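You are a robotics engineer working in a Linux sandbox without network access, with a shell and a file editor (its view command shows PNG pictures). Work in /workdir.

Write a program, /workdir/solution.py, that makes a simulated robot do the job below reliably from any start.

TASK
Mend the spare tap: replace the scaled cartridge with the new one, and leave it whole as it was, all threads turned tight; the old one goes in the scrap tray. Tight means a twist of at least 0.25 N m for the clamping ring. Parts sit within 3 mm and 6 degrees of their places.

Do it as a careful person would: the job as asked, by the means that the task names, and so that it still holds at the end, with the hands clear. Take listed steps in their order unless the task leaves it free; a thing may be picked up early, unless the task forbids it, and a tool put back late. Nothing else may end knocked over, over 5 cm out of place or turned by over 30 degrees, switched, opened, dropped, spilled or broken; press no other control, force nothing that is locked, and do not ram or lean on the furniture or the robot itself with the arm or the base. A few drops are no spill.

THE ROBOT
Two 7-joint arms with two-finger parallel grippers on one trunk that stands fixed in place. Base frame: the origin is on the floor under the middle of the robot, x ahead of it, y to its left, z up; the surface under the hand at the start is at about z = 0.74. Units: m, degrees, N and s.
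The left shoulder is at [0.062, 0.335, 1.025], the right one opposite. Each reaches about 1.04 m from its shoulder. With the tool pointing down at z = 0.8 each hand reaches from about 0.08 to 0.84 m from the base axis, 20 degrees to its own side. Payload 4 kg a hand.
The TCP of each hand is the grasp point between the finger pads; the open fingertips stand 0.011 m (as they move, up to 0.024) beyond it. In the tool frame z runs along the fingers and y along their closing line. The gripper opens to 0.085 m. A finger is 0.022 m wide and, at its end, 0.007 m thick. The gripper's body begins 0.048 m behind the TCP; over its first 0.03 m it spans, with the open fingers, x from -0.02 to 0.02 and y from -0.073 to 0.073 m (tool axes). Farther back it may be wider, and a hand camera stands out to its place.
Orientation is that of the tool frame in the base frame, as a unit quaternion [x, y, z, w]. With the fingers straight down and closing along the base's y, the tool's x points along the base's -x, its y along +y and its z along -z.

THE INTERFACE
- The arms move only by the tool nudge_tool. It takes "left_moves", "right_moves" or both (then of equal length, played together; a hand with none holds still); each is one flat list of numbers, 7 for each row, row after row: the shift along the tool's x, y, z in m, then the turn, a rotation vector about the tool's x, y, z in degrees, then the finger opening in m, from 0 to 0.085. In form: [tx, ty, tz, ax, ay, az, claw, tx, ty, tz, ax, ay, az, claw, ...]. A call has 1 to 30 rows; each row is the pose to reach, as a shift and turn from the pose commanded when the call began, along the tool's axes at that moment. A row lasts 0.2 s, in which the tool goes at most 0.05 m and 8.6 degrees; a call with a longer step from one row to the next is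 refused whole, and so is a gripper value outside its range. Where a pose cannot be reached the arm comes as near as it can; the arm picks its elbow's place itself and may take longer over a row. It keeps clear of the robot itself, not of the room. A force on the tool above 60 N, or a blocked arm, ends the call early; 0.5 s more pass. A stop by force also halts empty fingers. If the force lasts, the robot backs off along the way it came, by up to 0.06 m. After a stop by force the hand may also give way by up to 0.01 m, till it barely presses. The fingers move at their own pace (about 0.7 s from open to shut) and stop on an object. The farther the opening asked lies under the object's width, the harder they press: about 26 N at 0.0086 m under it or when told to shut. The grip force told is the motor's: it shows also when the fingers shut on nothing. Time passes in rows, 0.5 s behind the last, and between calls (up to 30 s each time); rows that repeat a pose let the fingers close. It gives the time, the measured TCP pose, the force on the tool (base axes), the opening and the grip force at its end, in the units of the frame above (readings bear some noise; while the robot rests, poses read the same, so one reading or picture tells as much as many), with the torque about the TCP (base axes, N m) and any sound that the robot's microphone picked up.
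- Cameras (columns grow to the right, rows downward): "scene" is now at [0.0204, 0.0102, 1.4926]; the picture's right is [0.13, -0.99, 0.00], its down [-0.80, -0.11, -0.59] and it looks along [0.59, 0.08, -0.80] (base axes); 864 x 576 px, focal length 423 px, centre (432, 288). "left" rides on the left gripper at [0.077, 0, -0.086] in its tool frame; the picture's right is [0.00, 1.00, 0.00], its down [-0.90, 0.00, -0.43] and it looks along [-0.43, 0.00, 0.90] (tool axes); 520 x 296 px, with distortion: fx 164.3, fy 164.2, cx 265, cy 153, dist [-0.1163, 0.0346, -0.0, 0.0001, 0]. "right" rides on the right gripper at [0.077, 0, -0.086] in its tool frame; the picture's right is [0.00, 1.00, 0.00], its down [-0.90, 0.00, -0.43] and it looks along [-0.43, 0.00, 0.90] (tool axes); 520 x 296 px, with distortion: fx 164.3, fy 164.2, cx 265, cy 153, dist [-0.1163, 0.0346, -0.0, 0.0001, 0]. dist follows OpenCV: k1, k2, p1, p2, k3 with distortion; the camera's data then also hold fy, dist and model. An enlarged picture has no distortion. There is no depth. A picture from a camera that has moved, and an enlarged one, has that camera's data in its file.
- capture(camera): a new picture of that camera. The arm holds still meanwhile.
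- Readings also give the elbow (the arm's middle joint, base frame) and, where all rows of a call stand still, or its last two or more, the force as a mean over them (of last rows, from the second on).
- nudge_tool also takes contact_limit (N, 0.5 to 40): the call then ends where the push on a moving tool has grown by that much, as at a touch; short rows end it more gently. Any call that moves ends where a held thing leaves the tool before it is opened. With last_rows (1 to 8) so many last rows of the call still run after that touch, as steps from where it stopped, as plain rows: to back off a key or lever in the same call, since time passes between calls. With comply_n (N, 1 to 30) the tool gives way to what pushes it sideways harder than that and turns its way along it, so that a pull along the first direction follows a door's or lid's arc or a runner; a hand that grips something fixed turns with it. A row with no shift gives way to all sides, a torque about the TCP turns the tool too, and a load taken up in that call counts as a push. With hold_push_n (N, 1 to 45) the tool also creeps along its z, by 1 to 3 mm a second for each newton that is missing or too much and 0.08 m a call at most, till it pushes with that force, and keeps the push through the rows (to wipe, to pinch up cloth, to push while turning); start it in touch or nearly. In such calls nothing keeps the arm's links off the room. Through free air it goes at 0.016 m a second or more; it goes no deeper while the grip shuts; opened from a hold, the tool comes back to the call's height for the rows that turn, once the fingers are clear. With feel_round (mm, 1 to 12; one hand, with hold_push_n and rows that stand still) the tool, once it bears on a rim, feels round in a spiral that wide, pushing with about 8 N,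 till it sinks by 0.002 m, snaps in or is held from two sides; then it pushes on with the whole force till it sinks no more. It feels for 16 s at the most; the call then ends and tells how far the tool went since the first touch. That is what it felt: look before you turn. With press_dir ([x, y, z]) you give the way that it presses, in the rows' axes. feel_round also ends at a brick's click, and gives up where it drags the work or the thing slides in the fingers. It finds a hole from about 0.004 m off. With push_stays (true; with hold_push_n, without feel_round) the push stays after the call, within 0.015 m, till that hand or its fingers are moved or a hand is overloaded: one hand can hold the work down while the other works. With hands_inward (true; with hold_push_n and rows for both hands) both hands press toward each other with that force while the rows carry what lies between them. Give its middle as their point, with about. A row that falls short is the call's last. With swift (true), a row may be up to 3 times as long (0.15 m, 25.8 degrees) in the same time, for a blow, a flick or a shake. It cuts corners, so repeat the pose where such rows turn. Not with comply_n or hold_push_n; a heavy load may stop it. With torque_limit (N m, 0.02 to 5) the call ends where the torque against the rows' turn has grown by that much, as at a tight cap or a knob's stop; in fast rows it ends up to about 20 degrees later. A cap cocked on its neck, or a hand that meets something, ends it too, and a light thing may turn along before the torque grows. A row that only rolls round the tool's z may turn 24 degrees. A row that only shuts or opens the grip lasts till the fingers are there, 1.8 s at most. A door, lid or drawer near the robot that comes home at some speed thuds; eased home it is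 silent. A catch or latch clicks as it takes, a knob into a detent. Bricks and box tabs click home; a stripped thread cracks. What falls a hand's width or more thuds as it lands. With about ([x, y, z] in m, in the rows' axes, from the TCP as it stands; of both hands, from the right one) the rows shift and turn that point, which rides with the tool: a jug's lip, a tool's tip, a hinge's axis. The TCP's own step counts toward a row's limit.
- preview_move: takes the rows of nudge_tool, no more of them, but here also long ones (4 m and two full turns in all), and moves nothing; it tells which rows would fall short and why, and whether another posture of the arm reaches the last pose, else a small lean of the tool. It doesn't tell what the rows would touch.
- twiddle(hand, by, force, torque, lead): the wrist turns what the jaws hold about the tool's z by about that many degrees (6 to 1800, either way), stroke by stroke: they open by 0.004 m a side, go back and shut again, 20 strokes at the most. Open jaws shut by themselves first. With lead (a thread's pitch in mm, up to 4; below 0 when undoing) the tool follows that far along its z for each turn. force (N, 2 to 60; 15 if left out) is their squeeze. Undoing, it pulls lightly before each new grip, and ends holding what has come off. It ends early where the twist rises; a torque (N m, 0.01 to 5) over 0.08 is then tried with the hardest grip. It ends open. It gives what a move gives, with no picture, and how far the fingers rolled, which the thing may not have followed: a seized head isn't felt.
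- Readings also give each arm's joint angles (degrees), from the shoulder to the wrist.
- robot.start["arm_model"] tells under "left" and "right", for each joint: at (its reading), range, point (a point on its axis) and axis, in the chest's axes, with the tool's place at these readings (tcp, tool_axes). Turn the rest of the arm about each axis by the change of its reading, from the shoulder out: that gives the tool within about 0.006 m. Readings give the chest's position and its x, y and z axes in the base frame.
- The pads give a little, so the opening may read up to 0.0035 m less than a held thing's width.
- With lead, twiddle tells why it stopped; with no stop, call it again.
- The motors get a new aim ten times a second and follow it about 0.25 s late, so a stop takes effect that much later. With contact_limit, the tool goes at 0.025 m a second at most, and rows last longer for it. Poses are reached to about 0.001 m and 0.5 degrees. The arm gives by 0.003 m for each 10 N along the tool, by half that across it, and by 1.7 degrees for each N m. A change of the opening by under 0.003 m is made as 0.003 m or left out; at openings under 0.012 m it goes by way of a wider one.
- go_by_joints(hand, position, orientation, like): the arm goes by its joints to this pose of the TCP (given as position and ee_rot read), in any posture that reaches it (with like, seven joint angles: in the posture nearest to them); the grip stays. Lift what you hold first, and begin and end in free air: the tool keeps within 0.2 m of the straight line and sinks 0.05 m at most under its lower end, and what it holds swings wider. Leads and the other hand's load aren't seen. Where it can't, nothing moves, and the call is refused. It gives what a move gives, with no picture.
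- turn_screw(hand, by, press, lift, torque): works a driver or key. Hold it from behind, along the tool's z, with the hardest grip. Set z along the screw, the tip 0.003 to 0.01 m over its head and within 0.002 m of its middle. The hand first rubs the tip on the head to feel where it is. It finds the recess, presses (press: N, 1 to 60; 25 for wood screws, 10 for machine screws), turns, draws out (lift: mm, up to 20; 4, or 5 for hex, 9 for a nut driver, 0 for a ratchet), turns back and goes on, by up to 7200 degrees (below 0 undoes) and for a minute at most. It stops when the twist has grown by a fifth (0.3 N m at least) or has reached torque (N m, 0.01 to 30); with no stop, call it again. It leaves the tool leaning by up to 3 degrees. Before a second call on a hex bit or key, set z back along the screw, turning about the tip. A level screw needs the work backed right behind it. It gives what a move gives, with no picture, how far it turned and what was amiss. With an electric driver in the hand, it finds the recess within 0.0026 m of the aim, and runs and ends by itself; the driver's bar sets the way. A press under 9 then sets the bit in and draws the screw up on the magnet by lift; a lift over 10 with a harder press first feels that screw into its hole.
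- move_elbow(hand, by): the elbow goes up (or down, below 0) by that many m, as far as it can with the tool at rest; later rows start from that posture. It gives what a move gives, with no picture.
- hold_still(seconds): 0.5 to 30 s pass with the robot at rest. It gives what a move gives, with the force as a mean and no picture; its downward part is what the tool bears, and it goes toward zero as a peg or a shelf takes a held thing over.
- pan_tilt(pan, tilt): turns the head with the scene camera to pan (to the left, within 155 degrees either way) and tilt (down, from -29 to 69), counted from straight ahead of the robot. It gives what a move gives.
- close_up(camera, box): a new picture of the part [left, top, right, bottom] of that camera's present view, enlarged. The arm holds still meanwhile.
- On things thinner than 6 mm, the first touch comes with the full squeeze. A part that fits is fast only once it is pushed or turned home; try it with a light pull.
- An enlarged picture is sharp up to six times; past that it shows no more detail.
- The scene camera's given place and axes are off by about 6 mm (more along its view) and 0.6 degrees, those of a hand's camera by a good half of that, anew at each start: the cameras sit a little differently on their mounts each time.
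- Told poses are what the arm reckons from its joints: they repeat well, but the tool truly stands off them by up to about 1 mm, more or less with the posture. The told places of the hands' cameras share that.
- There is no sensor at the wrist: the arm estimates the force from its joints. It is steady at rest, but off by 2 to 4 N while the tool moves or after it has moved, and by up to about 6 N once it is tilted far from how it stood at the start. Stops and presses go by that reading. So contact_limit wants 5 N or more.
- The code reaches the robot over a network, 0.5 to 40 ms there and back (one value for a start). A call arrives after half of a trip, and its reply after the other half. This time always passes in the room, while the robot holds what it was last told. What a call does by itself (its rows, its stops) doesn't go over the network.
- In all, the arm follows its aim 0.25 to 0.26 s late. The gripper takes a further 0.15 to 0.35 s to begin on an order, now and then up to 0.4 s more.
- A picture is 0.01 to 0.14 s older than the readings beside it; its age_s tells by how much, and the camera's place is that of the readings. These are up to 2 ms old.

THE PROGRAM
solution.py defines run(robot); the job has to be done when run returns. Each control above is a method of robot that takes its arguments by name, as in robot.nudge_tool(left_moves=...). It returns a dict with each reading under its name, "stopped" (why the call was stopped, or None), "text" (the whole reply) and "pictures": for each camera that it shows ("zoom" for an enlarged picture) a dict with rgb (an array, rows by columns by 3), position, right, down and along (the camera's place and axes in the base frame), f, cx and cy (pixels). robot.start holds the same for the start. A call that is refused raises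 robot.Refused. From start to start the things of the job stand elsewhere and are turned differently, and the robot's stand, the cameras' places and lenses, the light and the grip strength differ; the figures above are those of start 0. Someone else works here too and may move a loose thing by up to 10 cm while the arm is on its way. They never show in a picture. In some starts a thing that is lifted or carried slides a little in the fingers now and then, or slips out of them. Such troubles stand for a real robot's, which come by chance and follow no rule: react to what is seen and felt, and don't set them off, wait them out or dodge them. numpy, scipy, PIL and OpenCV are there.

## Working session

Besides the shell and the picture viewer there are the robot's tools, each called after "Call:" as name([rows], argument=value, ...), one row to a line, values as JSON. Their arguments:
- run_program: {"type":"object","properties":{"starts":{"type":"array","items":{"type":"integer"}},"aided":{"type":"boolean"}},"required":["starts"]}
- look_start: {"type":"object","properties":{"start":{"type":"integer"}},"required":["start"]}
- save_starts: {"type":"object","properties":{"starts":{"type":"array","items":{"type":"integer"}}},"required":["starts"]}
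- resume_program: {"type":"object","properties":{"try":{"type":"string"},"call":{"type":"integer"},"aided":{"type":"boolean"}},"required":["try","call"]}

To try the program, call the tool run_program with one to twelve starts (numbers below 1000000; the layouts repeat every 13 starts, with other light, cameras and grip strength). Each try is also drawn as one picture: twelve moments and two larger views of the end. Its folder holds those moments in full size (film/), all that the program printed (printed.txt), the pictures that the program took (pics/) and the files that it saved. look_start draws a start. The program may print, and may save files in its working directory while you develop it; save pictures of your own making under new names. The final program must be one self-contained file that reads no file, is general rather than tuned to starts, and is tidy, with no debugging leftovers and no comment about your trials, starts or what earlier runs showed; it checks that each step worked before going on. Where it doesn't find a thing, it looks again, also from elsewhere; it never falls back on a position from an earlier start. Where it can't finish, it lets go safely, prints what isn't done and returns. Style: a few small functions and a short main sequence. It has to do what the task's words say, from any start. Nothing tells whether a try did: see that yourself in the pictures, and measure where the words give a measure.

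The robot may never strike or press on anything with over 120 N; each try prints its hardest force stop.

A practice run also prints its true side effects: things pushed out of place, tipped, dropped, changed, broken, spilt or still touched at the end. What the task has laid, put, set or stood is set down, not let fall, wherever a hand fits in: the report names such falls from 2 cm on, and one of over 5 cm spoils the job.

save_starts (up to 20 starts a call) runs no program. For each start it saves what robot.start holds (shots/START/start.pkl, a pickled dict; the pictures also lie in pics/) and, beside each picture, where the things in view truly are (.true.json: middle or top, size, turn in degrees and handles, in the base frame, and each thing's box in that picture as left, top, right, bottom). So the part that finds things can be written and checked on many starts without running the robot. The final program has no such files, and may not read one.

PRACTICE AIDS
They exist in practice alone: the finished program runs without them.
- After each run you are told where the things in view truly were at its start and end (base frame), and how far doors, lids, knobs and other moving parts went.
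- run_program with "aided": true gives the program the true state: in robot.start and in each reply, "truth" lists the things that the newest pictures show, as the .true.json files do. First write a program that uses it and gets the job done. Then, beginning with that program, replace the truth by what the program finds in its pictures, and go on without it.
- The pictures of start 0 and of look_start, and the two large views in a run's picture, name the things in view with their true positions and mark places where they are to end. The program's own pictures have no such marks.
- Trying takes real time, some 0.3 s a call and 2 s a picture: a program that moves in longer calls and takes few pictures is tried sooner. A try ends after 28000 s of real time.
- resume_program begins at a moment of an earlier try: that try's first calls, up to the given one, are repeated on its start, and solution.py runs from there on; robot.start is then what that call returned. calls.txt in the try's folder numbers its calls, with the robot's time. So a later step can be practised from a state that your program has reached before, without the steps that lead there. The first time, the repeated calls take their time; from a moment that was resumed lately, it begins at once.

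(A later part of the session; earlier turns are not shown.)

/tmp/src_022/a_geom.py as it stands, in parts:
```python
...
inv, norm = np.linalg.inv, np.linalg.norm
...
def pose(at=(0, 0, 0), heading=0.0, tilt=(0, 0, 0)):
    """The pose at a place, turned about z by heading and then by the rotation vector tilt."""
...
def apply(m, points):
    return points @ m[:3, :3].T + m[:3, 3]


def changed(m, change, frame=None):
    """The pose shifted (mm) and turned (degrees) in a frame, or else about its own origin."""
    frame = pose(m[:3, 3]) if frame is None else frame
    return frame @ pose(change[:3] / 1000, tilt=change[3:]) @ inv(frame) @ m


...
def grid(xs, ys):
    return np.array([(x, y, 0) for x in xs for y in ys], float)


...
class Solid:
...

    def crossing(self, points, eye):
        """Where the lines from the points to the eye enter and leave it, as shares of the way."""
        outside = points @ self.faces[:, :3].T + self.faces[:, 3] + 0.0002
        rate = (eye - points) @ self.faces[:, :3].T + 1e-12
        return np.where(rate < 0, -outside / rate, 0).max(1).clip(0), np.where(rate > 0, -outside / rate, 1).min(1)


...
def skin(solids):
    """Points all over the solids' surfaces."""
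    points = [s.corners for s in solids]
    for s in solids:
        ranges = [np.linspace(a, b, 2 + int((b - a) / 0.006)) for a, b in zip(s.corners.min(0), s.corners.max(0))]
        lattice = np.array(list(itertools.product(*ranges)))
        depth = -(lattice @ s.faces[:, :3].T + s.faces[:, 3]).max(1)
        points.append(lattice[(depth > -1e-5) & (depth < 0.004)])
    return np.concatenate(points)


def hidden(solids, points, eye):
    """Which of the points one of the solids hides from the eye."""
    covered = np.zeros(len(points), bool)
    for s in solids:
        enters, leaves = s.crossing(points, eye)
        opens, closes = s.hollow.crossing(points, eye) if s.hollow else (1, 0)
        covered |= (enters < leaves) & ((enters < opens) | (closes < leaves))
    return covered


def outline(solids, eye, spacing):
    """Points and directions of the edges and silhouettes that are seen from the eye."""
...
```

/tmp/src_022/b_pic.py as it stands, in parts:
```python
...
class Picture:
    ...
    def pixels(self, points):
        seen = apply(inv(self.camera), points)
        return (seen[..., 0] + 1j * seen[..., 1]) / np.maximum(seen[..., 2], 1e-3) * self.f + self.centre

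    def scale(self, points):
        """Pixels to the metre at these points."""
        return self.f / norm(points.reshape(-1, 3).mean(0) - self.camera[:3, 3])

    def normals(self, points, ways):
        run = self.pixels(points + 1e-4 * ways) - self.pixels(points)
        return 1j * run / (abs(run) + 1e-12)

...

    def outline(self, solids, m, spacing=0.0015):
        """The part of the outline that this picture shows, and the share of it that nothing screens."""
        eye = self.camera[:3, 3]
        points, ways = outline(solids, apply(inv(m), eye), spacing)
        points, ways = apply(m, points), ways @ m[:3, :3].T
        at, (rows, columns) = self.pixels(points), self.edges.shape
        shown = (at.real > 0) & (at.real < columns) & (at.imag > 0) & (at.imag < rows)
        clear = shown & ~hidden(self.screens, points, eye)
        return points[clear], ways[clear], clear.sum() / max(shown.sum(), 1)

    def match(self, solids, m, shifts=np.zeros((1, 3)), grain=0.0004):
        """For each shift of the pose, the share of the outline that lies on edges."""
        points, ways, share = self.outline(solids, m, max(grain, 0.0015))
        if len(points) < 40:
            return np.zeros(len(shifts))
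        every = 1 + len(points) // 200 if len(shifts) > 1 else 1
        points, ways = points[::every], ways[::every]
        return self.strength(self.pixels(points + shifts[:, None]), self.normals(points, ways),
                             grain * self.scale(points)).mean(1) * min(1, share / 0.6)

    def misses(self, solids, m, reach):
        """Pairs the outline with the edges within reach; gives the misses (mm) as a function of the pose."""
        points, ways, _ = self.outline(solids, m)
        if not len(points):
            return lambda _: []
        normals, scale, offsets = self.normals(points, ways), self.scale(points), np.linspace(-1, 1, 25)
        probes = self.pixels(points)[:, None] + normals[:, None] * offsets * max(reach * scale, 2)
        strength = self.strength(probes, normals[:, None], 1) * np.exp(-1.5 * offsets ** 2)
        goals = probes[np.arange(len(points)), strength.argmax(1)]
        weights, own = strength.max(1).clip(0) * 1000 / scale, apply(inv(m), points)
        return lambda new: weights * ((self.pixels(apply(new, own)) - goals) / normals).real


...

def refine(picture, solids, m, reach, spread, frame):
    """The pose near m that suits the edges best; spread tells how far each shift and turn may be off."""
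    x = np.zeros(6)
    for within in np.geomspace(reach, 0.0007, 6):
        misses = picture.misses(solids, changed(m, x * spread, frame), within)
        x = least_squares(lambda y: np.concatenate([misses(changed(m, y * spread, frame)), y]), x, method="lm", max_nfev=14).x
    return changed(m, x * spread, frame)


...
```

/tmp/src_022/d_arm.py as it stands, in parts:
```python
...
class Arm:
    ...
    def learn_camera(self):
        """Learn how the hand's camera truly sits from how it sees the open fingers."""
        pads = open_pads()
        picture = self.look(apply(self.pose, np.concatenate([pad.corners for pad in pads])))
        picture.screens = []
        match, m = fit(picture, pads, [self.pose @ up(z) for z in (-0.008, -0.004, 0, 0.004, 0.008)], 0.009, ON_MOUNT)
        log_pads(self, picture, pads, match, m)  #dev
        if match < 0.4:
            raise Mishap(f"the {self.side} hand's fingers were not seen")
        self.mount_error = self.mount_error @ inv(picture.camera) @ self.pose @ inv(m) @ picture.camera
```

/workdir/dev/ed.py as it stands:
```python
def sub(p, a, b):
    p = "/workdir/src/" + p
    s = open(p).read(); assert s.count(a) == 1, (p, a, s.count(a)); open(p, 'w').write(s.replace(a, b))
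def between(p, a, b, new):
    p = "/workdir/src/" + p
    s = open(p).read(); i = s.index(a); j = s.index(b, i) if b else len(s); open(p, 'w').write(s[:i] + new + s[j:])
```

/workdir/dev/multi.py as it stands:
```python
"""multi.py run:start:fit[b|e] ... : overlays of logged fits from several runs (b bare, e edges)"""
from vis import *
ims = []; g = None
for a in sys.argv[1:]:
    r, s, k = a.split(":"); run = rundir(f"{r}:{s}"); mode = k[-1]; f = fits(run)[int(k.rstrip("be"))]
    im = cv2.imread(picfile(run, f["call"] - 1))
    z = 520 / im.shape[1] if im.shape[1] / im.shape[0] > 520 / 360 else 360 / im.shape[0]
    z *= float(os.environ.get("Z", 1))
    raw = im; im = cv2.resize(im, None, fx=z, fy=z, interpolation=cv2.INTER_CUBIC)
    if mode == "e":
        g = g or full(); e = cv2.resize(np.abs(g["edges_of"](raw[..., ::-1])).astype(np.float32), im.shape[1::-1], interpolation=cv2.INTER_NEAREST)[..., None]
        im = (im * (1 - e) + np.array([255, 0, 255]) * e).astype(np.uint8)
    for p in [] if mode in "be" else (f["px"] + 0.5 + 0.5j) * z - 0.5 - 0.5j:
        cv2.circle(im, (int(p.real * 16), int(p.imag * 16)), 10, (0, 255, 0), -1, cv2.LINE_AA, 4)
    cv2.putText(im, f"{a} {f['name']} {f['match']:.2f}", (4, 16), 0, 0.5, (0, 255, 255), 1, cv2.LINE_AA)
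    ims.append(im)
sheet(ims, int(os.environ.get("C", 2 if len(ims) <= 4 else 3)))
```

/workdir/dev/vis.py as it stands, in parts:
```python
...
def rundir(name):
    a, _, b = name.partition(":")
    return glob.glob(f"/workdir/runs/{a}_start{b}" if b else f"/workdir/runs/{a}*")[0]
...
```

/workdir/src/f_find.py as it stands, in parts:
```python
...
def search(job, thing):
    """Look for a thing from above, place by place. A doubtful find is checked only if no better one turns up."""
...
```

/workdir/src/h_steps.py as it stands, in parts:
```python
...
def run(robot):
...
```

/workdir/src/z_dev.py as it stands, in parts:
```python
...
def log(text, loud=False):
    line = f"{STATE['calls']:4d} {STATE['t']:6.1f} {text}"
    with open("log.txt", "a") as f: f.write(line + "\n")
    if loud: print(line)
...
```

```bash
cd /workdir/dev; cat lg.sh; W=230 ./lg.sh 023 42 170 192 | grep -v TRUTH
```

```text
#!/bin/bash
# lg.sh run start fromcall tocall
awk -v a=$3 -v b=$4 '$1>=a && $1<=b' /workdir/runs/$1_start$2/log.txt | grep -v TRUTH | sed 's/  */ /g; s/stopped in row/row/; s/the force on the tool changed by as much as wa/touch/; s/contact_limit/cl/; s/clamping //; s/ cartridge//' | cut -c1-${W:-200}
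 170 298.5 DROPPED ring [0.66, -0.116, 0.783] yaw -89.0 tilt 180
 171 298.5 CHANGE [ 0.6375 -0.1148 0.7903] 0.59
 171 298.5 CHANGE [ 0.6651 -0.1471 0.7633] 0.35
 172 302.6 r p=[ 0.6249 -0.1916 0.9698] h=80.5 tilt=0.4 err=[ 0.3 -0.3 -0.5] F=[0.9, 0.3, 0.3] Tz=0.12 w=0.0675 wr=-64 q56=4,79 
 174 303.6 FIT 95 ring match=0.08 col=0.00 p=[ 0.6061 -0.1339 0.7483] h=0.1 tilt=0.0 TRUE [0.66, -0.116, 0.783] yaw -89.0 tilt 180 err=[-53.9 -17.9 -27.2]
 174 303.6 FIT 96 ring match=0.08 col=0.00 p=[ 0.6078 -0.1308 0.7523] h=0.3 tilt=10.1 TRUE [0.66, -0.116, 0.783] yaw -89.0 tilt 180 err=[-52.2 -13.5 -23.3]
 174 303.6 FIT 97 ring match=0.20 col=0.00 p=[ 0.6112 -0.0988 0.7984] h=-130.0 tilt=90.0 TRUE [0.66, -0.116, 0.783] yaw -89.0 tilt 180 err=[-44. 22.9 15.4]
 174 303.6 FIT 98 ring match=0.19 col=0.00 p=[ 0.6107 -0.0991 0.7981] h=-119.3 tilt=89.3 TRUE [0.66, -0.116, 0.783] yaw -89.0 tilt 180 err=[-44.6 22.8 15.2]
 174 303.6 FIT 99 ring match=0.50 col=0.41 p=[ 0.661 -0.1168 0.7903] h=179.7 tilt=180.0 TRUE [0.66, -0.116, 0.783] yaw -89.0 tilt 180 err=[ 1. -0.8 -0.2]
 174 303.6 FIT 100 ring match=0.58 col=0.39 p=[ 0.6592 -0.117 0.7943] h=179.2 tilt=174.0 TRUE [0.66, -0.116, 0.783] yaw -89.0 tilt 180 err=[-0. -0.7 3.8]
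 174 303.6 FIT 101 ring match=0.34 col=0.36 p=[ 0.6624 -0.1153 0.7994] h=-149.4 tilt=152.0 TRUE [0.66, -0.116, 0.783] yaw -89.0 tilt 180 err=[-0.6 -1.1 9.8]
 174 303.6 FIT 102 ring match=0.39 col=0.44 p=[ 0.6656 -0.1133 0.8008] h=-150.3 tilt=140.4 TRUE [0.66, -0.116, 0.783] yaw -89.0 tilt 180 err=[ 1.5 0.4 12. ]
 175 309.8 r p=[ 0.6607 -0.1192 0.8576] h=79.4 tilt=0.2 err=[ 0.2 0.1 -0.2] F=[0.4, -0.5, 0.6] Tz=-0.12 w=0.0851 wr=-58 q56=5,70 
 177 310.8 FIT 103 ring match=0.42 col=0.52 p=[ 0.6604 -0.1163 0.7753] h=-0.2 tilt=0.0 TRUE [0.66, -0.116, 0.783] yaw -89.0 tilt 180 err=[ 0.4 -0.3 -0.2]
 177 310.8 FIT 104 ring match=0.45 col=0.54 p=[ 0.6605 -0.1151 0.7799] h=-0.9 tilt=12.7 TRUE [0.66, -0.116, 0.783] yaw -89.0 tilt 180 err=[0.5 2.5 4.3]
 177 310.8 FIT 105 ring match=0.19 col=0.41 p=[ 0.6659 -0.1045 0.7984] h=-169.4 tilt=90.0 TRUE [0.66, -0.116, 0.783] yaw -89.0 tilt 180 err=[13.3 12.9 15.4]
 177 310.8 FIT 106 ring match=0.21 col=0.53 p=[ 0.6648 -0.1045 0.7985] h=-88.2 tilt=88.4 TRUE [0.66, -0.116, 0.783] yaw -89.0 tilt 180 err=[12.2 12.9 15.7]
 177 310.8 FIT 107 ring match=0.48 col=0.48 p=[ 0.6603 -0.1166 0.7903] h=179.4 tilt=180.0 TRUE [0.66, -0.116, 0.783] yaw -89.0 tilt 180 err=[ 0.3 -0.6 -0.2]
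 177 310.8 FIT 108 ring match=0.53 col=0.47 p=[ 0.6602 -0.1162 0.7908] h=178.1 tilt=178.7 TRUE [0.66, -0.116, 0.783] yaw -89.0 tilt 180 err=[ 0.2 -0.4 0.3]
 177 310.8 FIT 109 ring match=0.33 col=0.54 p=[ 0.6612 -0.1076 0.7994] h=-97.3 tilt=152.0 TRUE [0.66, -0.116, 0.783] yaw -89.0 tilt 180 err=[0.8 4.9 9.8]
 177 310.8 FIT 110 ring match=0.46 col=0.57 p=[ 0.6608 -0.1114 0.7951] h=-95.4 tilt=162.6 TRUE [0.66, -0.116, 0.783] yaw -89.0 tilt 180 err=[0.6 2.4 4.9]
 177 310.8 IDENT ring 0.49 tilt 180
 178 321.8 r p=[ 0.6607 -0.1165 0.8574] h=-90.5 tilt=0.3 err=[ 0.4 0.1 -0. ] F=[1.6, -0.9, 0.8] Tz=0.0 w=0.0684 wr=96 q56=-26,73 
 180 322.9 FIT 111 ring match=0.47 col=0.45 p=[ 0.6608 -0.1157 0.7903] h=178.9 tilt=180.0 TRUE [0.66, -0.116, 0.783] yaw -89.0 tilt 180 err=[ 0.8 0.3 -0.2]
 180 322.9 FIT 112 ring match=0.49 col=0.45 p=[ 0.6607 -0.1157 0.7902] h=178.4 tilt=179.2 TRUE [0.66, -0.116, 0.783] yaw -89.0 tilt 180 err=[ 0.8 0.4 -0.3]
 181 324.3 r p=[ 0.6608 -0.1155 0.8217] h=-91.1 tilt=0.1 err=[ 0. 0.2 -0.7] F=[2.4, -0.6, 1.0] Tz=0.05 w=0.0684 wr=96 q56=-27,70 
 182 326.2 r p=[ 0.6606 -0.1157 0.7979] h=-91.0 tilt=0.2 err=[-0.2 -0. 0.5] F=[1.6, -1.2, 2.2] Tz=0.21 w=0.0684 wr=95 q56=-28,67 {'cl': 8} 
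 183 327.9 r p=[ 0.6561 -0.1155 0.7994] h=-91.5 tilt=0.1 err= F=[-9.2, -2.5, 6.2] Tz=-0.05 w=0.0473 wr=96 q56=-27,66 
 184 335.2 r p=[ 0.4709 -0.2051 0.8091] h=86.6 tilt=0.8 err=[12.4 5.9 14.7] F=[8.1, 12.4, 11.0] Tz=-1.28 w=0.0396 wr=-57 q56=15,38 
 185 336.0 r p=[ 0.4688 -0.2049 0.8062] h=89.4 tilt=1.3 err=[10.3 6.1 11.8] F=[17.9, 18.3, 30.2] Tz=-0.86 w=0.044 wr=-58 q56=16,36 
 185 336.0 MISHAP the arm did not get there
 186 337.5 r p=[ 0.4554 -0.2204 0.7889] h=89.9 tilt=1.4 err=[-3.1 -9.4 -5.5] F=[12.7, 5.4, 23.8] Tz=-0.56 w=0.0572 wr=-57 q56=19,31 
 187 338.2 r p=[ 0.4548 -0.22 0.7896] h=89.4 tilt=0.6 err=[-3.7 -9. -4.8] F=[7.5, -8.3, 18.2] Tz=-0.4 w=0.0561 wr=-58 q56=17,34 
 188 339.3 r p=[ 0.4545 -0.2201 0.7951] h=88.3 tilt=0.4 err=[-4. -9.1 38.7] F=[-2.9, -0.1, -0.7] Tz=-0.63 w=0.0508 wr=-57 q56=17,34 {'cl': 6} ['row 2 (right hand): touchs asked; the commanded ']
 189 340.2 r p=[ 0.4546 -0.2205 0.7982] h=87.7 tilt=0.9 err=[-3.9 -9.5 41.8] F=[1.0, 1.5, -7.3] Tz=-0.62 w=0.0488 wr=-57 q56=16,36 {'cl': 6} ['row 2 (right hand): touchs asked; the commanded ']
 190 341.2 r p=[ 0.4542 -0.2191 0.7997] h=86.9 tilt=1.7 err=[-4.3 -8.1 43.3] F=[0.6, 1.9, -8.9] Tz=-0.5 w=0.0469 wr=-57 q56=16,37 {'cl': 6} ['row 2 (right hand): touchs asked; the commanded ']
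 190 341.2 set down ring high 0.0353
 190 341.2 MISHAP the ring did not get down to its place
 191 342.8 r p=[ 0.454 -0.2145 0.7979] h=86.6 tilt=0.1 err=[-4.5 -3.5 3.5] F=[-8.2, -4.2, 1.5] Tz=-0.64 w=0.0449 wr=-55 q56=16,34 
 192 343.5 r p=[ 0.4547 -0.2136 0.7967] h=86.6 tilt=0.7 err=[-3.8 -2.6 2.3] F=[-16.7, -9.3, 10.2] Tz=-0.71 w=0.0449 wr=-55 q56=16,33 
```

View /workdir/runs/023_start42/film.png

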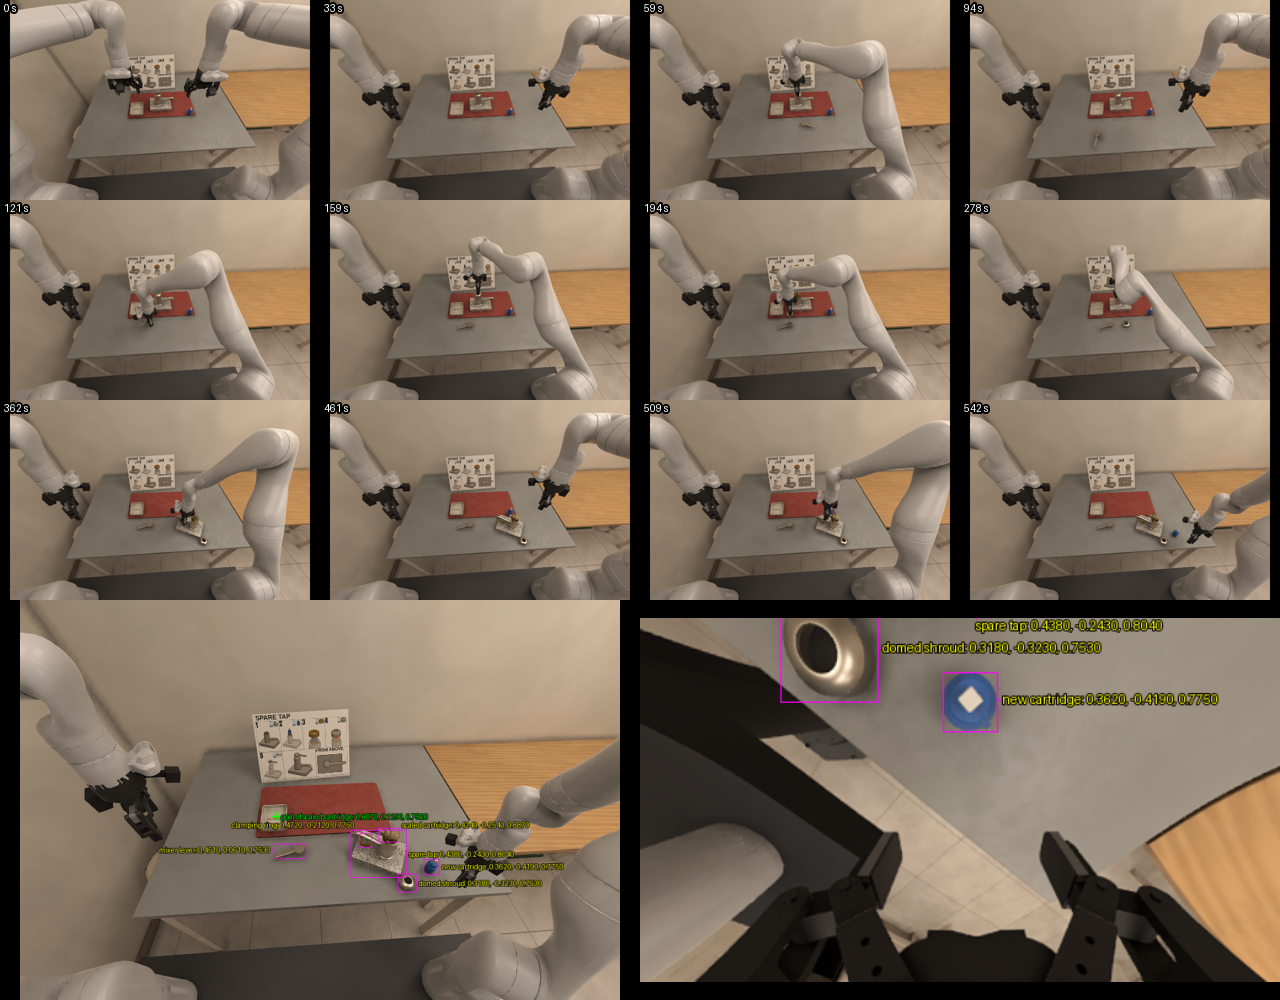

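```bash
cd /workdir/dev; for s in 40 43 45; do echo "== $s"; grep -E "DROPPED|READY|FAILED|MISHAP" ../runs/023_start$s/log.txt | sed 's/  */ /g' | cut -c1-150 | awk '{k=$0; sub(/^ *[0-9]+ [0-9.]+ /,"",k); if (k!=p) print; p=k}' | head -24; done
```

```text
== 40
 61 114.2 DROPPED lever [0.413, 0.034, 0.753] yaw 7.0 tilt 180
 69 124.9 READY lever after 11 s at [0.4128 0.0336 0.7528] tilt 0; true [0.413, 0.034, 0.753] yaw 7.0 tilt 180
 80 144.2 DROPPED lever [0.442, 0.091, 0.753] yaw 162.0 tilt 0
 91 168.6 READY lever after 24 s at [0.4419 0.0898 0.7528] tilt 0; true [0.442, 0.091, 0.753] yaw 162.0 tilt 0
 113 211.1 DROPPED shroud [0.75, -0.15, 0.762] yaw -64.0 tilt 161
 119 224.6 MISHAP the arm did not get there
 160 321.7 FAILED shroud: it went wrong too often; true [0.75, -0.15, 0.762] yaw -64.0 tilt 161
 214 419.1 DROPPED clamping ring [0.589, 0.06, 0.886] yaw 119.0 tilt 25
 238 446.6 READY clamping ring after 28 s at [0.5899 0.0624 0.8851] tilt 17; true [0.589, 0.06, 0.886] yaw 119.0 tilt 25
 250 474.2 DROPPED clamping ring [0.008, -0.332, 0.007] yaw -104.0 tilt 180
 273 500.4 READY clamping ring after 26 s at [0.5955 0.0642 0.8722] tilt 4; true None yaw None tilt None
 280 516.8 MISHAP the clamping ring is not where it was
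 372 659.7 MISHAP the fingers missed the clamping ring
 399 703.4 MISHAP the clamping ring is not where it was
 424 744.5 FAILED clamping ring: it went wrong too often; true None yaw None tilt None
 438 764.4 DROPPED scaled cartridge [0.447, 0.062, 0.758] yaw 25.0 tilt 90
 462 818.4 MISHAP the arm did not get there
 545 1019.1 FAILED scaled cartridge: it went wrong too often; true [0.447, 0.062, 0.758] yaw 25.0 tilt 90
 559 1047.2 DROPPED new cartridge [0.554, -0.084, 0.766] yaw 144.0 tilt 90
 572 1071.9 FAILED new cartridge: no hand can get at the new cartridge; true [0.554, -0.084, 0.766] yaw 144.0 tilt 90
== 43
 55 100.7 DROPPED lever [0.537, 0.167, 0.774] yaw 72.0 tilt 144
 68 138.1 MISHAP the fingers did not get down to the lever
 138 361.6 FAILED lever: it went wrong too often; true [0.537, 0.167, 0.774] yaw 72.0 tilt 145
 152 386.8 DROPPED shroud [0.363, 0.069, 0.753] yaw 29.0 tilt 0
 160 396.8 READY shroud after 10 s at [0.3628 0.0679 0.754 ] tilt 0; true [0.363, 0.069, 0.753] yaw 29.0 tilt 0
 171 416.5 DROPPED shroud [0.443, 0.105, 0.753] yaw 65.0 tilt 180
 193 454.6 MISHAP the arm did not get there
 204 462.1 FAILED shroud: it went wrong too often; true [0.408, -0.087, 0.767] yaw -29.0 tilt 90
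 209 467.7 MISHAP the arm did not get there
 220 477.2 FAILED clamping ring: it went wrong too often; true [0.593, 0.06, 0.874] yaw 0.0 tilt 0
 224 481.4 MISHAP the arm did not get there
 235 489.6 FAILED scaled cartridge: it went wrong too often; true [0.593, 0.059, 0.875] yaw 0.0 tilt 0
 239 493.8 MISHAP the arm did not get there
 250 503.4 FAILED new cartridge: it went wrong too often; true [0.408, 0.0, 0.775] yaw 6.0 tilt 0
== 45
 39 67.0 DROPPED lever [0.49, 0.018, 0.761] yaw 44.0 tilt 180
 47 86.2 FAILED lever: no hand can get at the lever; true [0.49, 0.018, 0.761] yaw 44.0 tilt 180
 61 112.0 DROPPED shroud [0.459, -0.104, 0.757] yaw -180.0 tilt 166
 110 206.7 READY shroud after 95 s at [0.4125 0.0039 0.7548] tilt 0; true [0.411, 0.003, 0.753] yaw -21.0 tilt 0
 121 225.7 DROPPED shroud [0.496, -0.055, 0.761] yaw -28.0 tilt 0
 129 238.3 READY shroud after 13 s at [ 0.4971 -0.0556 0.7628] tilt 0; true [0.496, -0.055, 0.761] yaw -28.0 tilt 0
 134 249.0 MISHAP the fingers did not get down to the shroud
 202 395.4 FAILED shroud: it went wrong too often; true [0.496, -0.055, 0.761] yaw -28.0 tilt 0
 259 492.6 DROPPED clamping ring [0.534, -0.138, 0.783] yaw -104.0 tilt 0
 280 532.3 READY clamping ring after 40 s at [ 0.412 -0.0863 0.7488] tilt 0; true [0.411, -0.085, 0.747] yaw -164.0 tilt 0
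 291 549.5 DROPPED clamping ring [0.468, -0.192, 0.753] yaw 11.0 tilt 166
 309 574.4 MISHAP the fingers did not get down to the clamping ring
 318 588.2 READY clamping ring after 39 s at [ 0.471 -0.1866 0.7568] tilt 0; true [0.468, -0.192, 0.753] yaw 11.0 tilt 166
 321 592.5 MISHAP the clamping ring is not where it was
 386 703.4 MISHAP the fingers missed the clamping ring
 441 791.9 MISHAP the arm did not get there
 445 794.6 FAILED clamping ring: it went wrong too often; true [0.416, -0.178, 0.764] yaw 155.0 tilt 90
 462 822.4 DROPPED scaled cartridge [0.47, -0.136, 0.763] yaw 177.0 tilt 125
 473 839.7 READY scaled cartridge after 17 s at [ 0.4988 -0.053 0.7895] tilt 28; true [0.47, -0.136, 0.763] yaw 177.0 tilt 125
 476 845.6 MISHAP the scaled cartridge is not where it was
 565 1010.9 FAILED scaled cartridge: it went wrong too often; true [0.47, -0.136, 0.763] yaw 177.0 tilt 125
 578 1032.5 DROPPED new cartridge [0.388, 0.029, 0.775] yaw 72.0 tilt 0
 592 1049.4 READY new cartridge after 17 s at [0.3889 0.0287 0.7768] tilt 0; true [0.388, 0.029, 0.775] yaw 72.0 tilt 0
```

```bash
cd /workdir/dev; W=260 ./lg.sh 023 40 113 127 | grep -v FIT; echo; W=260 ./lg.sh 023 40 440 464 | grep -v FIT; echo;  W=260 ./lg.sh 023 43 176 196 | grep -v FIT
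```

```text
 113 211.1 DROPPED shroud [0.75, -0.15, 0.762] yaw -64.0 tilt 161
 114 211.1 CHANGE [ 0.7456 -0.1366 0.7629] 0.74
 114 211.1 CHANGE [ 0.7696 -0.1686 0.7549] 0.60
 114 211.1 CHANGE [ 0.7136 -0.1606 0.7629] 0.45
 114 211.1 CHANGE [ 0.7096 -0.1166 0.7629] 0.33
 114 211.1 CHANGE [ 0.7696 -0.1046 0.7549] 0.29
 115 215.9 r p=[ 0.7226 -0.2122 0.9698] h=75.6 tilt=0.3 err=[-0.3 -0.5 -0.1] F=[0.1, 0.0, -1.2] Tz=0.02 w=0.0544 wr=-69 q56=-13,98 
 118 223.6 r p=[ 0.7346 -0.1847 0.9715] h=75.0 tilt=0.2 err=[-16.2 -32.4 -16.2] F=[0.6, -1.5, -0.2] Tz=-0.03 w=0.0852 wr=-63 q56=-18,109 ['right hand out of reach, approached as far as the arm can: row 6 (row 6: joint 4 at its end (1 is at']
 119 224.6 r p=[ 0.735 -0.1821 0.9726] h=75.0 tilt=0.4 err=[-15.8 -29.8 -15.1] F=[-0.5, -1.3, -0.3] Tz=-0.06 w=0.0852 wr=-63 q56=-18,110 ['right hand out of reach, approached as far as the arm can: row 1 (row 1: joint 4 at its end (1 is at']
 119 224.6 MISHAP the arm did not get there
 120 232.9 r p=[ 0.3597 -0.3301 1.0852] h=60.1 tilt=0.1 err=[-0.3 -0.1 0.2] F=[0.8, 1.2, -1.4] Tz=0.02 w=0.0852 wr=-7 q56=38,99 
 121 235.1 r p=[ 0.36 -0.3301 1.0851] h=60.1 tilt=0.1 err=[0. 0. 0.] F=[0.4, 0.6, -1.3] Tz=-0.01 w=0.0852 wr=-47 q56=11,82 {'elbow': 1} ['right hand out of reach, approached as far as the arm can: row 1']
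 122 235.1 CHANGE [ 0.7456 -0.1366 0.7629] 0.75
 122 235.1 CHANGE [ 0.7696 -0.1686 0.7549] 0.61
 122 235.1 CHANGE [ 0.7136 -0.1606 0.7629] 0.45
 122 235.1 CHANGE [ 0.7096 -0.1166 0.7629] 0.35
 122 235.1 CHANGE [ 0.7696 -0.1046 0.7549] 0.30
 123 239.8 r p=[ 0.7226 -0.2122 0.9706] h=75.5 tilt=0.3 err=[-0.3 -0.5 0.7] F=[-0.7, 0.1, 0.0] Tz=-0.1 w=0.0852 wr=-56 q56=45,101 
 126 246.8 r p=[ 0.7344 -0.1847 0.9727] h=75.5 tilt=0.3 err=[-16.3 -32.6 -15.8] F=[-0.4, -0.1, -0.5] Tz=-0.06 w=0.0852 wr=-61 q56=46,108 ['right hand out of reach, approached as far as the arm can: row 6 (row 6: joint 4 at its end (1 is at']
 127 247.5 r p=[ 0.7352 -0.1824 0.9736] h=75.0 tilt=0.5 err=[-15.5 -30.3 -14.9] F=[-0.2, -0.4, -0.8] Tz=-0.09 w=0.0852 wr=-62 q56=47,109 ['right hand out of reach, approached as far as the arm can: row 1 (row 1: joint 4 at its end (1 is at']
 127 247.5 MISHAP the arm did not get there

 440 769.1 r p=[ 0.7238 -0.2166 0.9686] h=75.2 tilt=0.2 err=[-0.1 0.7 -1.3] F=[-1.4, -0.5, -0.3] Tz=-0.15 w=0.0852 wr=-69 q56=-15,98 
 443 774.7 r p=[ 0.699 -0.2154 0.9705] h=75.9 tilt=0.3 err=[-0.1 -0.3 0.6] F=[-0.3, -0.1, -0.4] Tz=-0.06 w=0.0852 wr=-71 q56=-14,90 
 446 780.9 r p=[0.452 0.0056 0.9708] h=108.1 tilt=0.2 err=[-1.3 -0.7 0.9] F=[1.3, -0.9, -1.1] Tz=-0.13 w=0.0852 wr=-72 q56=-6,71 
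 449 788.4 r p=[ 0.7298 -0.2544 0.9689] h=72.3 tilt=0.2 err=[ 0.6 0.6 -1. ] F=[-1.0, 0.4, 0.2] Tz=-0.06 w=0.0852 wr=-70 q56=-15,98 
 452 794.1 r p=[ 0.7172 -0.1822 0.97 ] h=78.1 tilt=0.2 err=[ 0.3 -0.3 0.1] F=[-0.5, -1.2, 0.3] Tz=-0.12 w=0.0852 wr=-69 q56=-14,97 
 455 802.8 r p=[0.4455 0.0595 0.8145] h=105.5 tilt=0.1 err=[-0.6 -0.2 0.7] F=[0.1, -0.7, -0.1] Tz=-0.23 w=0.0852 wr=-68 q56=-10,52 
 457 803.8 IDENT scaled 0.30 tilt 90
 458 809.0 r p=[ 0.5278 -0.0284 0.9701] h=99.8 tilt=0.2 err=[-0.1 1.1 0.2] F=[-2.6, -0.2, -0.5] Tz=-0.08 w=0.0852 wr=-73 q56=-8,75 
 461 817.4 r p=[ 0.718 -0.1463 0.9861] h=77.2 tilt=0.1 err=[-32.7 17.8 -1.6] F=[-0.8, 0.6, -0.4] Tz=-0.07 w=0.0852 wr=-62 q56=-17,111 ['right hand out of reach, approached as far as the arm can: row 13 (row 13: joint 4 at its end (1 is ']
 462 818.4 r p=[ 0.7196 -0.1478 0.9859] h=76.8 tilt=0.3 err=[-31.1 16.3 -1.8] F=[-0.8, 0.3, -0.2] Tz=-0.12 w=0.0852 wr=-62 q56=-17,111 ['right hand out of reach, approached as far as the arm can: row 1 (row 1: joint 4 at its end (1 is at']
 462 818.4 MISHAP the arm did not get there
 463 825.9 r p=[ 0.3602 -0.3301 1.0844] h=60.1 tilt=0.3 err=[ 0.2 -0.1 -0.6] F=[1.1, -0.1, 0.1] Tz=-0.06 w=0.0852 wr=-24 q56=28,89 
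 464 827.8 r p=[ 0.3608 -0.3303 1.0845] h=60.3 tilt=0.2 err=[0. 0. 0.] F=[-0.5, 0.3, -0.1] Tz=-0.24 w=0.0852 wr=-52 q56=8,81 {'elbow': 1} ['right hand out of reach, approached as far as the arm can: row 1']

 176 425.5 l p=[0.4432 0.1098 0.8165] h=-90.2 tilt=0.5 err=[-0.3 0.5 -0.5] F=[-1.0, 1.0, -0.9] Tz=-0.16 w=0.0852 wr=46 q56=15,41 
 178 426.5 IDENT shroud 0.66 tilt 180
 179 431.7 l p=[0.434 0.1 0.816] h=-149.6 tilt=30.0 err=[-0.5 0.2 -0.5] F=[1.5, -0.9, -1.4] Tz=0.08 w=0.0732 wr=47 q56=59,38 
 182 433.9 l p=[0.4334 0.0989 0.8016] h=-149.2 tilt=30.1 err=[ 0.1 -0.2 0.1] F=[0.0, -1.2, 0.3] Tz=0.05 w=0.0732 wr=44 q56=60,38 
 183 435.8 l p=[0.4327 0.0992 0.7761] h=-148.5 tilt=29.9 err=[-0.6 0.1 -0.4] F=[1.3, -0.4, -0.2] Tz=0.11 w=0.0732 wr=39 q56=64,35 {'cl': 8} 
 184 437.6 l p=[0.4328 0.0991 0.7763] h=-148.5 tilt=29.9 err= F=[1.2, 0.0, -0.4] Tz=0.09 w=0.054 wr=38 q56=64,34 
 185 444.6 l p=[ 0.4022 -0.0995 0.8079] h=45.5 tilt=59.0 err=[1.1 8.6 0.7] F=[-0.1, -1.3, -0.4] Tz=0.17 w=0.054 wr=-116 q56=10,101 
 186 445.5 l p=[ 0.4009 -0.108 0.8063] h=60.6 tilt=60.2 err=[-0.2 0.1 -0.9] F=[0.2, -2.6, -0.1] Tz=0.31 w=0.054 wr=-123 q56=8,107 
 187 448.1 l p=[ 0.4003 -0.1083 0.7792] h=60.4 tilt=60.2 err=[-0.8 -0.2 10. ] F=[0.2, -3.7, 1.6] Tz=0.47 w=0.054 wr=-124 q56=8,106 {'cl': 6} ['row 10 (left hand): touchs asked; the commanded ']
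 188 449.1 l p=[ 0.4005 -0.1085 0.7792] h=61.1 tilt=60.0 err=[-0.6 -0.4 10. ] F=[-0.2, -4.2, 1.5] Tz=0.48 w=0.054 wr=-124 q56=8,106 {'cl': 6} ['row 3 (left hand): touchs asked; the commanded p']
 189 450.2 l p=[ 0.4005 -0.1085 0.7792] h=61.3 tilt=60.1 err=[-0.6 -0.4 10. ] F=[-0.1, -4.1, 1.3] Tz=0.49 w=0.054 wr=-124 q56=8,106 {'cl': 6} ['row 3 (left hand): touchs asked; the commanded p']
 189 450.2 set down shroud high 0.0020
 190 451.6 l p=[ 0.4005 -0.1085 0.7791] h=61.3 tilt=60.1 err= F=[-0.2, -4.4, 0.5] Tz=0.5 w=0.074 wr=-124 q56=8,106 
 191 452.5 l p=[ 0.401 -0.1083 0.8247] h=61.0 tilt=59.9 err=[0.5 0.2 0.6] F=[1.4, -2.5, -1.4] Tz=0.33 w=0.074 wr=-122 q56=9,106 
 192 453.9 l p=[ 0.3979 -0.0845 0.8632] h=49.7 tilt=56.9 err=[ 37.9 -414.5 -221.8] F=[1.8, -4.3, -0.7] Tz=0.53 w=0.074 wr=-115 q56=11,99 ['left hand out of reach, approached as far as the arm can: row 4 (row 4: the arm would meet the other']
 193 454.6 l p=[ 0.3981 -0.0844 0.8627] h=49.7 tilt=56.9 err=[ 38.1 -414.4 -222.3] F=[1.9, -4.2, -0.8] Tz=0.54 w=0.074 wr=-115 q56=10,99 ['left hand out of reach, approached as far as the arm can: row 1 (row 1: the arm would meet the other']
 193 454.6 MISHAP the arm did not get there
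 194 455.4 l p=[ 0.3981 -0.0843 0.8627] h=49.7 tilt=56.9 err=[ 38.1 -414.3 -222.3] F=[1.8, -4.4, -0.8] Tz=0.54 w=0.074 wr=-115 q56=10,99 ['left hand out of reach, approached as far as the arm can: row 1 (row 1: the arm would meet the other']
 195 456.1 l p=[ 0.3981 -0.0844 0.8627] h=49.7 tilt=56.9 err=[ 38.1 -414.4 -222.3] F=[1.9, -4.4, -0.8] Tz=0.55 w=0.074 wr=-115 q56=10,99 ['left hand out of reach, approached as far as the arm can: row 1 (row 1: the arm would meet the other']
 195 456.1 MISHAP the arm did not get there
 196 456.9 l p=[ 0.3981 -0.0844 0.8627] h=49.7 tilt=56.9 err=[ 38.1 -414.4 -222.3] F=[1.9, -4.5, -0.8] Tz=0.56 w=0.074 wr=-115 q56=10,99 ['left hand out of reach, approached as far as the arm can: row 1 (row 1: the arm would meet the other']
```

```bash
cd /workdir/dev; cat > best.py <<'EOF'
"""best.py run:start:call ... : the best fit logged at that call"""
import sys, subprocess, re
from vis import *
out = []
for a in sys.argv[1:]:
    r, s, c = a.split(":"); run = rundir(f"{r}:{s}")
    L = [l.split() for l in open(run + "/log.txt") if " FIT " in l]
    c0 = max(int(l[0]) for l in L if int(l[0]) <= int(c))
    L = [(float(re.search(r"match=([-0-9.]+)", " ".join(l))[1]) * (float(re.search(r"col=([-0-9.]+)", " ".join(l))[1]) > 0.15), l[3]) for l in L if int(l[0]) == c0]
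    out.append(f"{r}:{s}:{max(L)[1]}")
subprocess.run(["python3", "/workdir/dev/multi.py", *out])
EOF
export OMP_NUM_THREADS=1; python3 best.py 023:40:572 023:45:47 023:46:135 023:46:493 023:47:55 023:47:541 023:43:68 023:45:309 023:40:69
```

```text
(no output)
```

View /tmp/m.png

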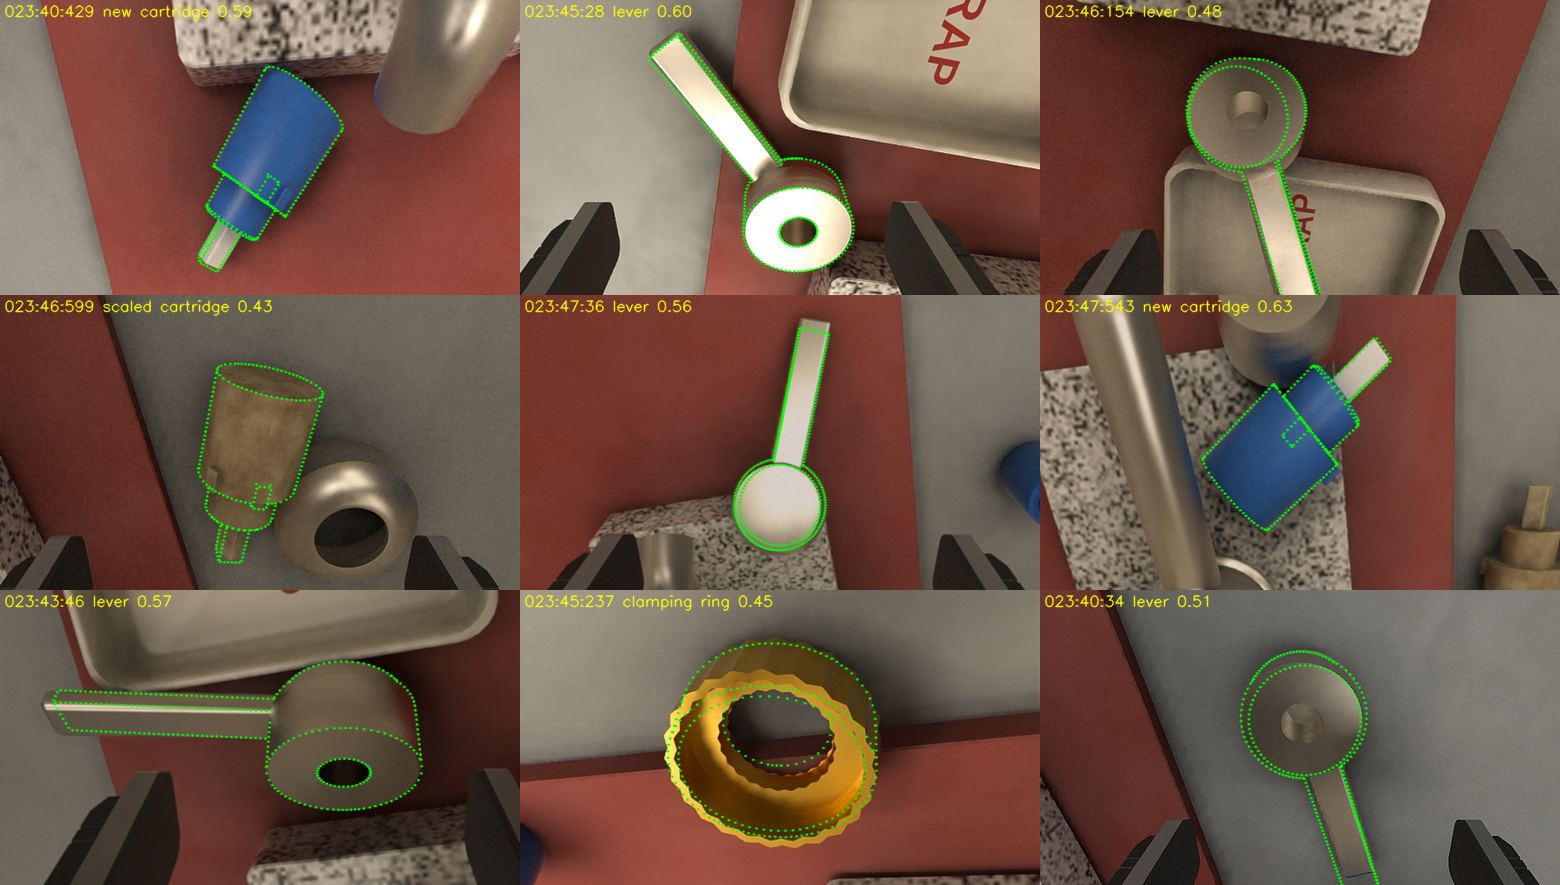

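```bash
cd /workdir/dev; cp -r ../src /tmp/src_023; cat > e2.py <<'EOF'
from ed import *
# ---- geometry
sub("a_geom.py", '''    def crossing(self, points, eye):''', '''    def distance(self, points):
        """How far outside it the points lie at least; below 0 inside."""
        return (points @ self.faces[:, :3].T + self.faces[:, 3]).max(1)

    def crossing(self, points, eye):''')
sub("a_geom.py", "depth = -(lattice @ s.faces[:, :3].T + s.faces[:, 3]).max(1)", "depth = -s.distance(lattice)")
sub("a_geom.py", '''def hidden(solids''', '''def room(solids, m, points):
    """How far the solids, in that pose, keep clear of the points."""
    local = apply(inv(m), points)
    return min(s.distance(local).min(initial=1) for s in solids)


def hidden(solids''')
# ---- pictures
between("b_pic.py", "    def outline(self", "    def misses", '''    def outline(self, solids, m, spacing=0.0015):
        """The part of the outline that this picture shows, and the number of its points with nothing screened."""
        eye = self.camera[:3, 3]
        points, ways = outline(solids, apply(inv(m), eye), spacing)
        points, ways = apply(m, points), ways @ m[:3, :3].T
        at, (rows, columns) = self.pixels(points), self.edges.shape
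        shown = (at.real > 0) & (at.real < columns) & (at.imag > 0) & (at.imag < rows)
        clear = shown & ~hidden(self.screens, points, eye)
        return points[clear], ways[clear], shown.sum()

    def support(self, solids, m, shifts, grain):
        """For each shift of the pose, how many of the outline's points lie on edges; and out of how many."""
        points, ways, shown = self.outline(solids, m, max(grain, 0.0015))
        count, every = len(points), 1 + len(points) // 200 if len(shifts) > 1 else 1
        if count < 10:
            return np.zeros(len(shifts)), count, shown
        points, ways = points[::every], ways[::every]
        strength = self.strength(self.pixels(points + shifts[:, None]), self.normals(points, ways), grain * self.scale(points))
        return strength.mean(1) * count, count, shown

''')
between("b_pic.py", "def refine", "FLAT =", '''def match_of(pictures, solids, m, shifts=np.zeros((1, 3)), grain=0.0004):
    """For each shift of the pose, the share of the outline that lies on edges."""
    supported, clear, shown = map(sum, zip(*(p.support(solids, m, shifts, grain) for p in pictures)))
    return supported / max(clear, 0.6 * shown, 80 * len(pictures) * 0.0015 / max(grain, 0.0015))


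def refine(pictures, solids, m, reach, spread, frame):
    """The pose near m that suits the edges best; spread tells how far each shift and turn may be off."""
    def residuals(y):
        new = changed(m, y * spread, frame)
        return np.concatenate([y, *(miss(new) for miss in misses)])

    x = np.zeros(6)
    for within in np.geomspace(reach, 0.0007, 6):
        misses = [p.misses(solids, changed(m, x * spread, frame), within) for p in pictures]
        x = least_squares(residuals, x, method="lm", max_nfev=14).x
    return changed(m, x * spread, frame)


def best_of(found):
    return max(found, key=lambda f: f[0], default=(0, None))


def fit(pictures, solids, guesses, radius, spread, grain=0.0015, frame=None):
    """(match, pose) of the best fit. Each guess is slid about within the radius in steps of grain,
    and the best few are refined."""
    steps = np.arange(-round(radius / grain), round(radius / grain) + 1) * grain
    shifts, rough = grid(steps, steps), []
    for m in guesses:
        match = match_of(pictures, solids, m, shifts, grain)
        for _ in range(2):
            best = match.argmax()
            rough.append((match[best], pose(shifts[best]) @ m))
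            match[norm(shifts - shifts[best], axis=1) < 3 * grain] = -1
    rough.sort(key=lambda r: -r[0])
    fine = [refine(pictures, solids, m, 1.7 * grain, spread, frame) for _, m in rough[:min(3 + len(guesses) // 40, 12)]]
    return best_of((match_of(pictures, solids, m)[0], m) for m in fine)


''')
sub("d_arm.py", "match, m = fit(picture, pads,", "match, m = fit([picture], pads,")
EOF
python3 e2.py; cd /workdir; grep -n "judge(\|measure(\|confirm(\|\.match(" src/*.py
```

```text
src/f_find.py:6:def judge(job, picture, thing, guesses, radius, spread, grain=0.0015, frame=None):
src/f_find.py:31:def measure(job, picture, thing, guesses, radius, grain=0.0015):
src/f_find.py:33:    match, m = judge(job, picture, thing, guesses, radius, FLAT, grain)
src/f_find.py:35:        better, n = judge(job, picture, thing, thing.tipped(m, 10), 0.0045, UNEVEN)
src/f_find.py:42:def confirm(job, picture, thing, radius=0.012):
src/f_find.py:47:    match, m = measure(job, picture, thing, guesses, radius)
src/f_find.py:73:        return measure(job, picture, thing, guesses, radius, radius / 10) if guesses else (0, None)
src/f_find.py:85:        return found + [judge(job, picture, thing, guesses, 0.006, UNEVEN)]
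src/f_find.py:160:        _, m = judge(job, picture, thing, [m @ pose(heading=h) for h in range(0, 90, 10)], 0.0015, FLAT)
src/f_find.py:207:        match, m = judge(job, picture, thing, guesses, 0.13, FLAT, 0.004)
src/f_find.py:233:    confirm(job, look_at(job, arm, tap), tap, 0.04)
src/g_handle.py:50:        confirm(job, look_at(job, arm, thing), thing)
src/h_steps.py:26:    confirm(job, look_at(job, arm, job.tap), job.tap)
src/h_steps.py:90:    confirm(job, look_at(job, arm, job.tray), job.tray, 0.024)
src/h_steps.py:95:    confirm(job, look_at(job, arm, part), part)
src/h_steps.py:105:    match, m = judge(job, picture, part, guesses, 0.003, IN_HAND, frame=pads)
src/h_steps.py:109:    confirm(job, picture, job.tap)
src/h_steps.py:236:    confirm(job, picture, job.tap)
src/h_steps.py:238:    confirm(job, picture, lever)
```

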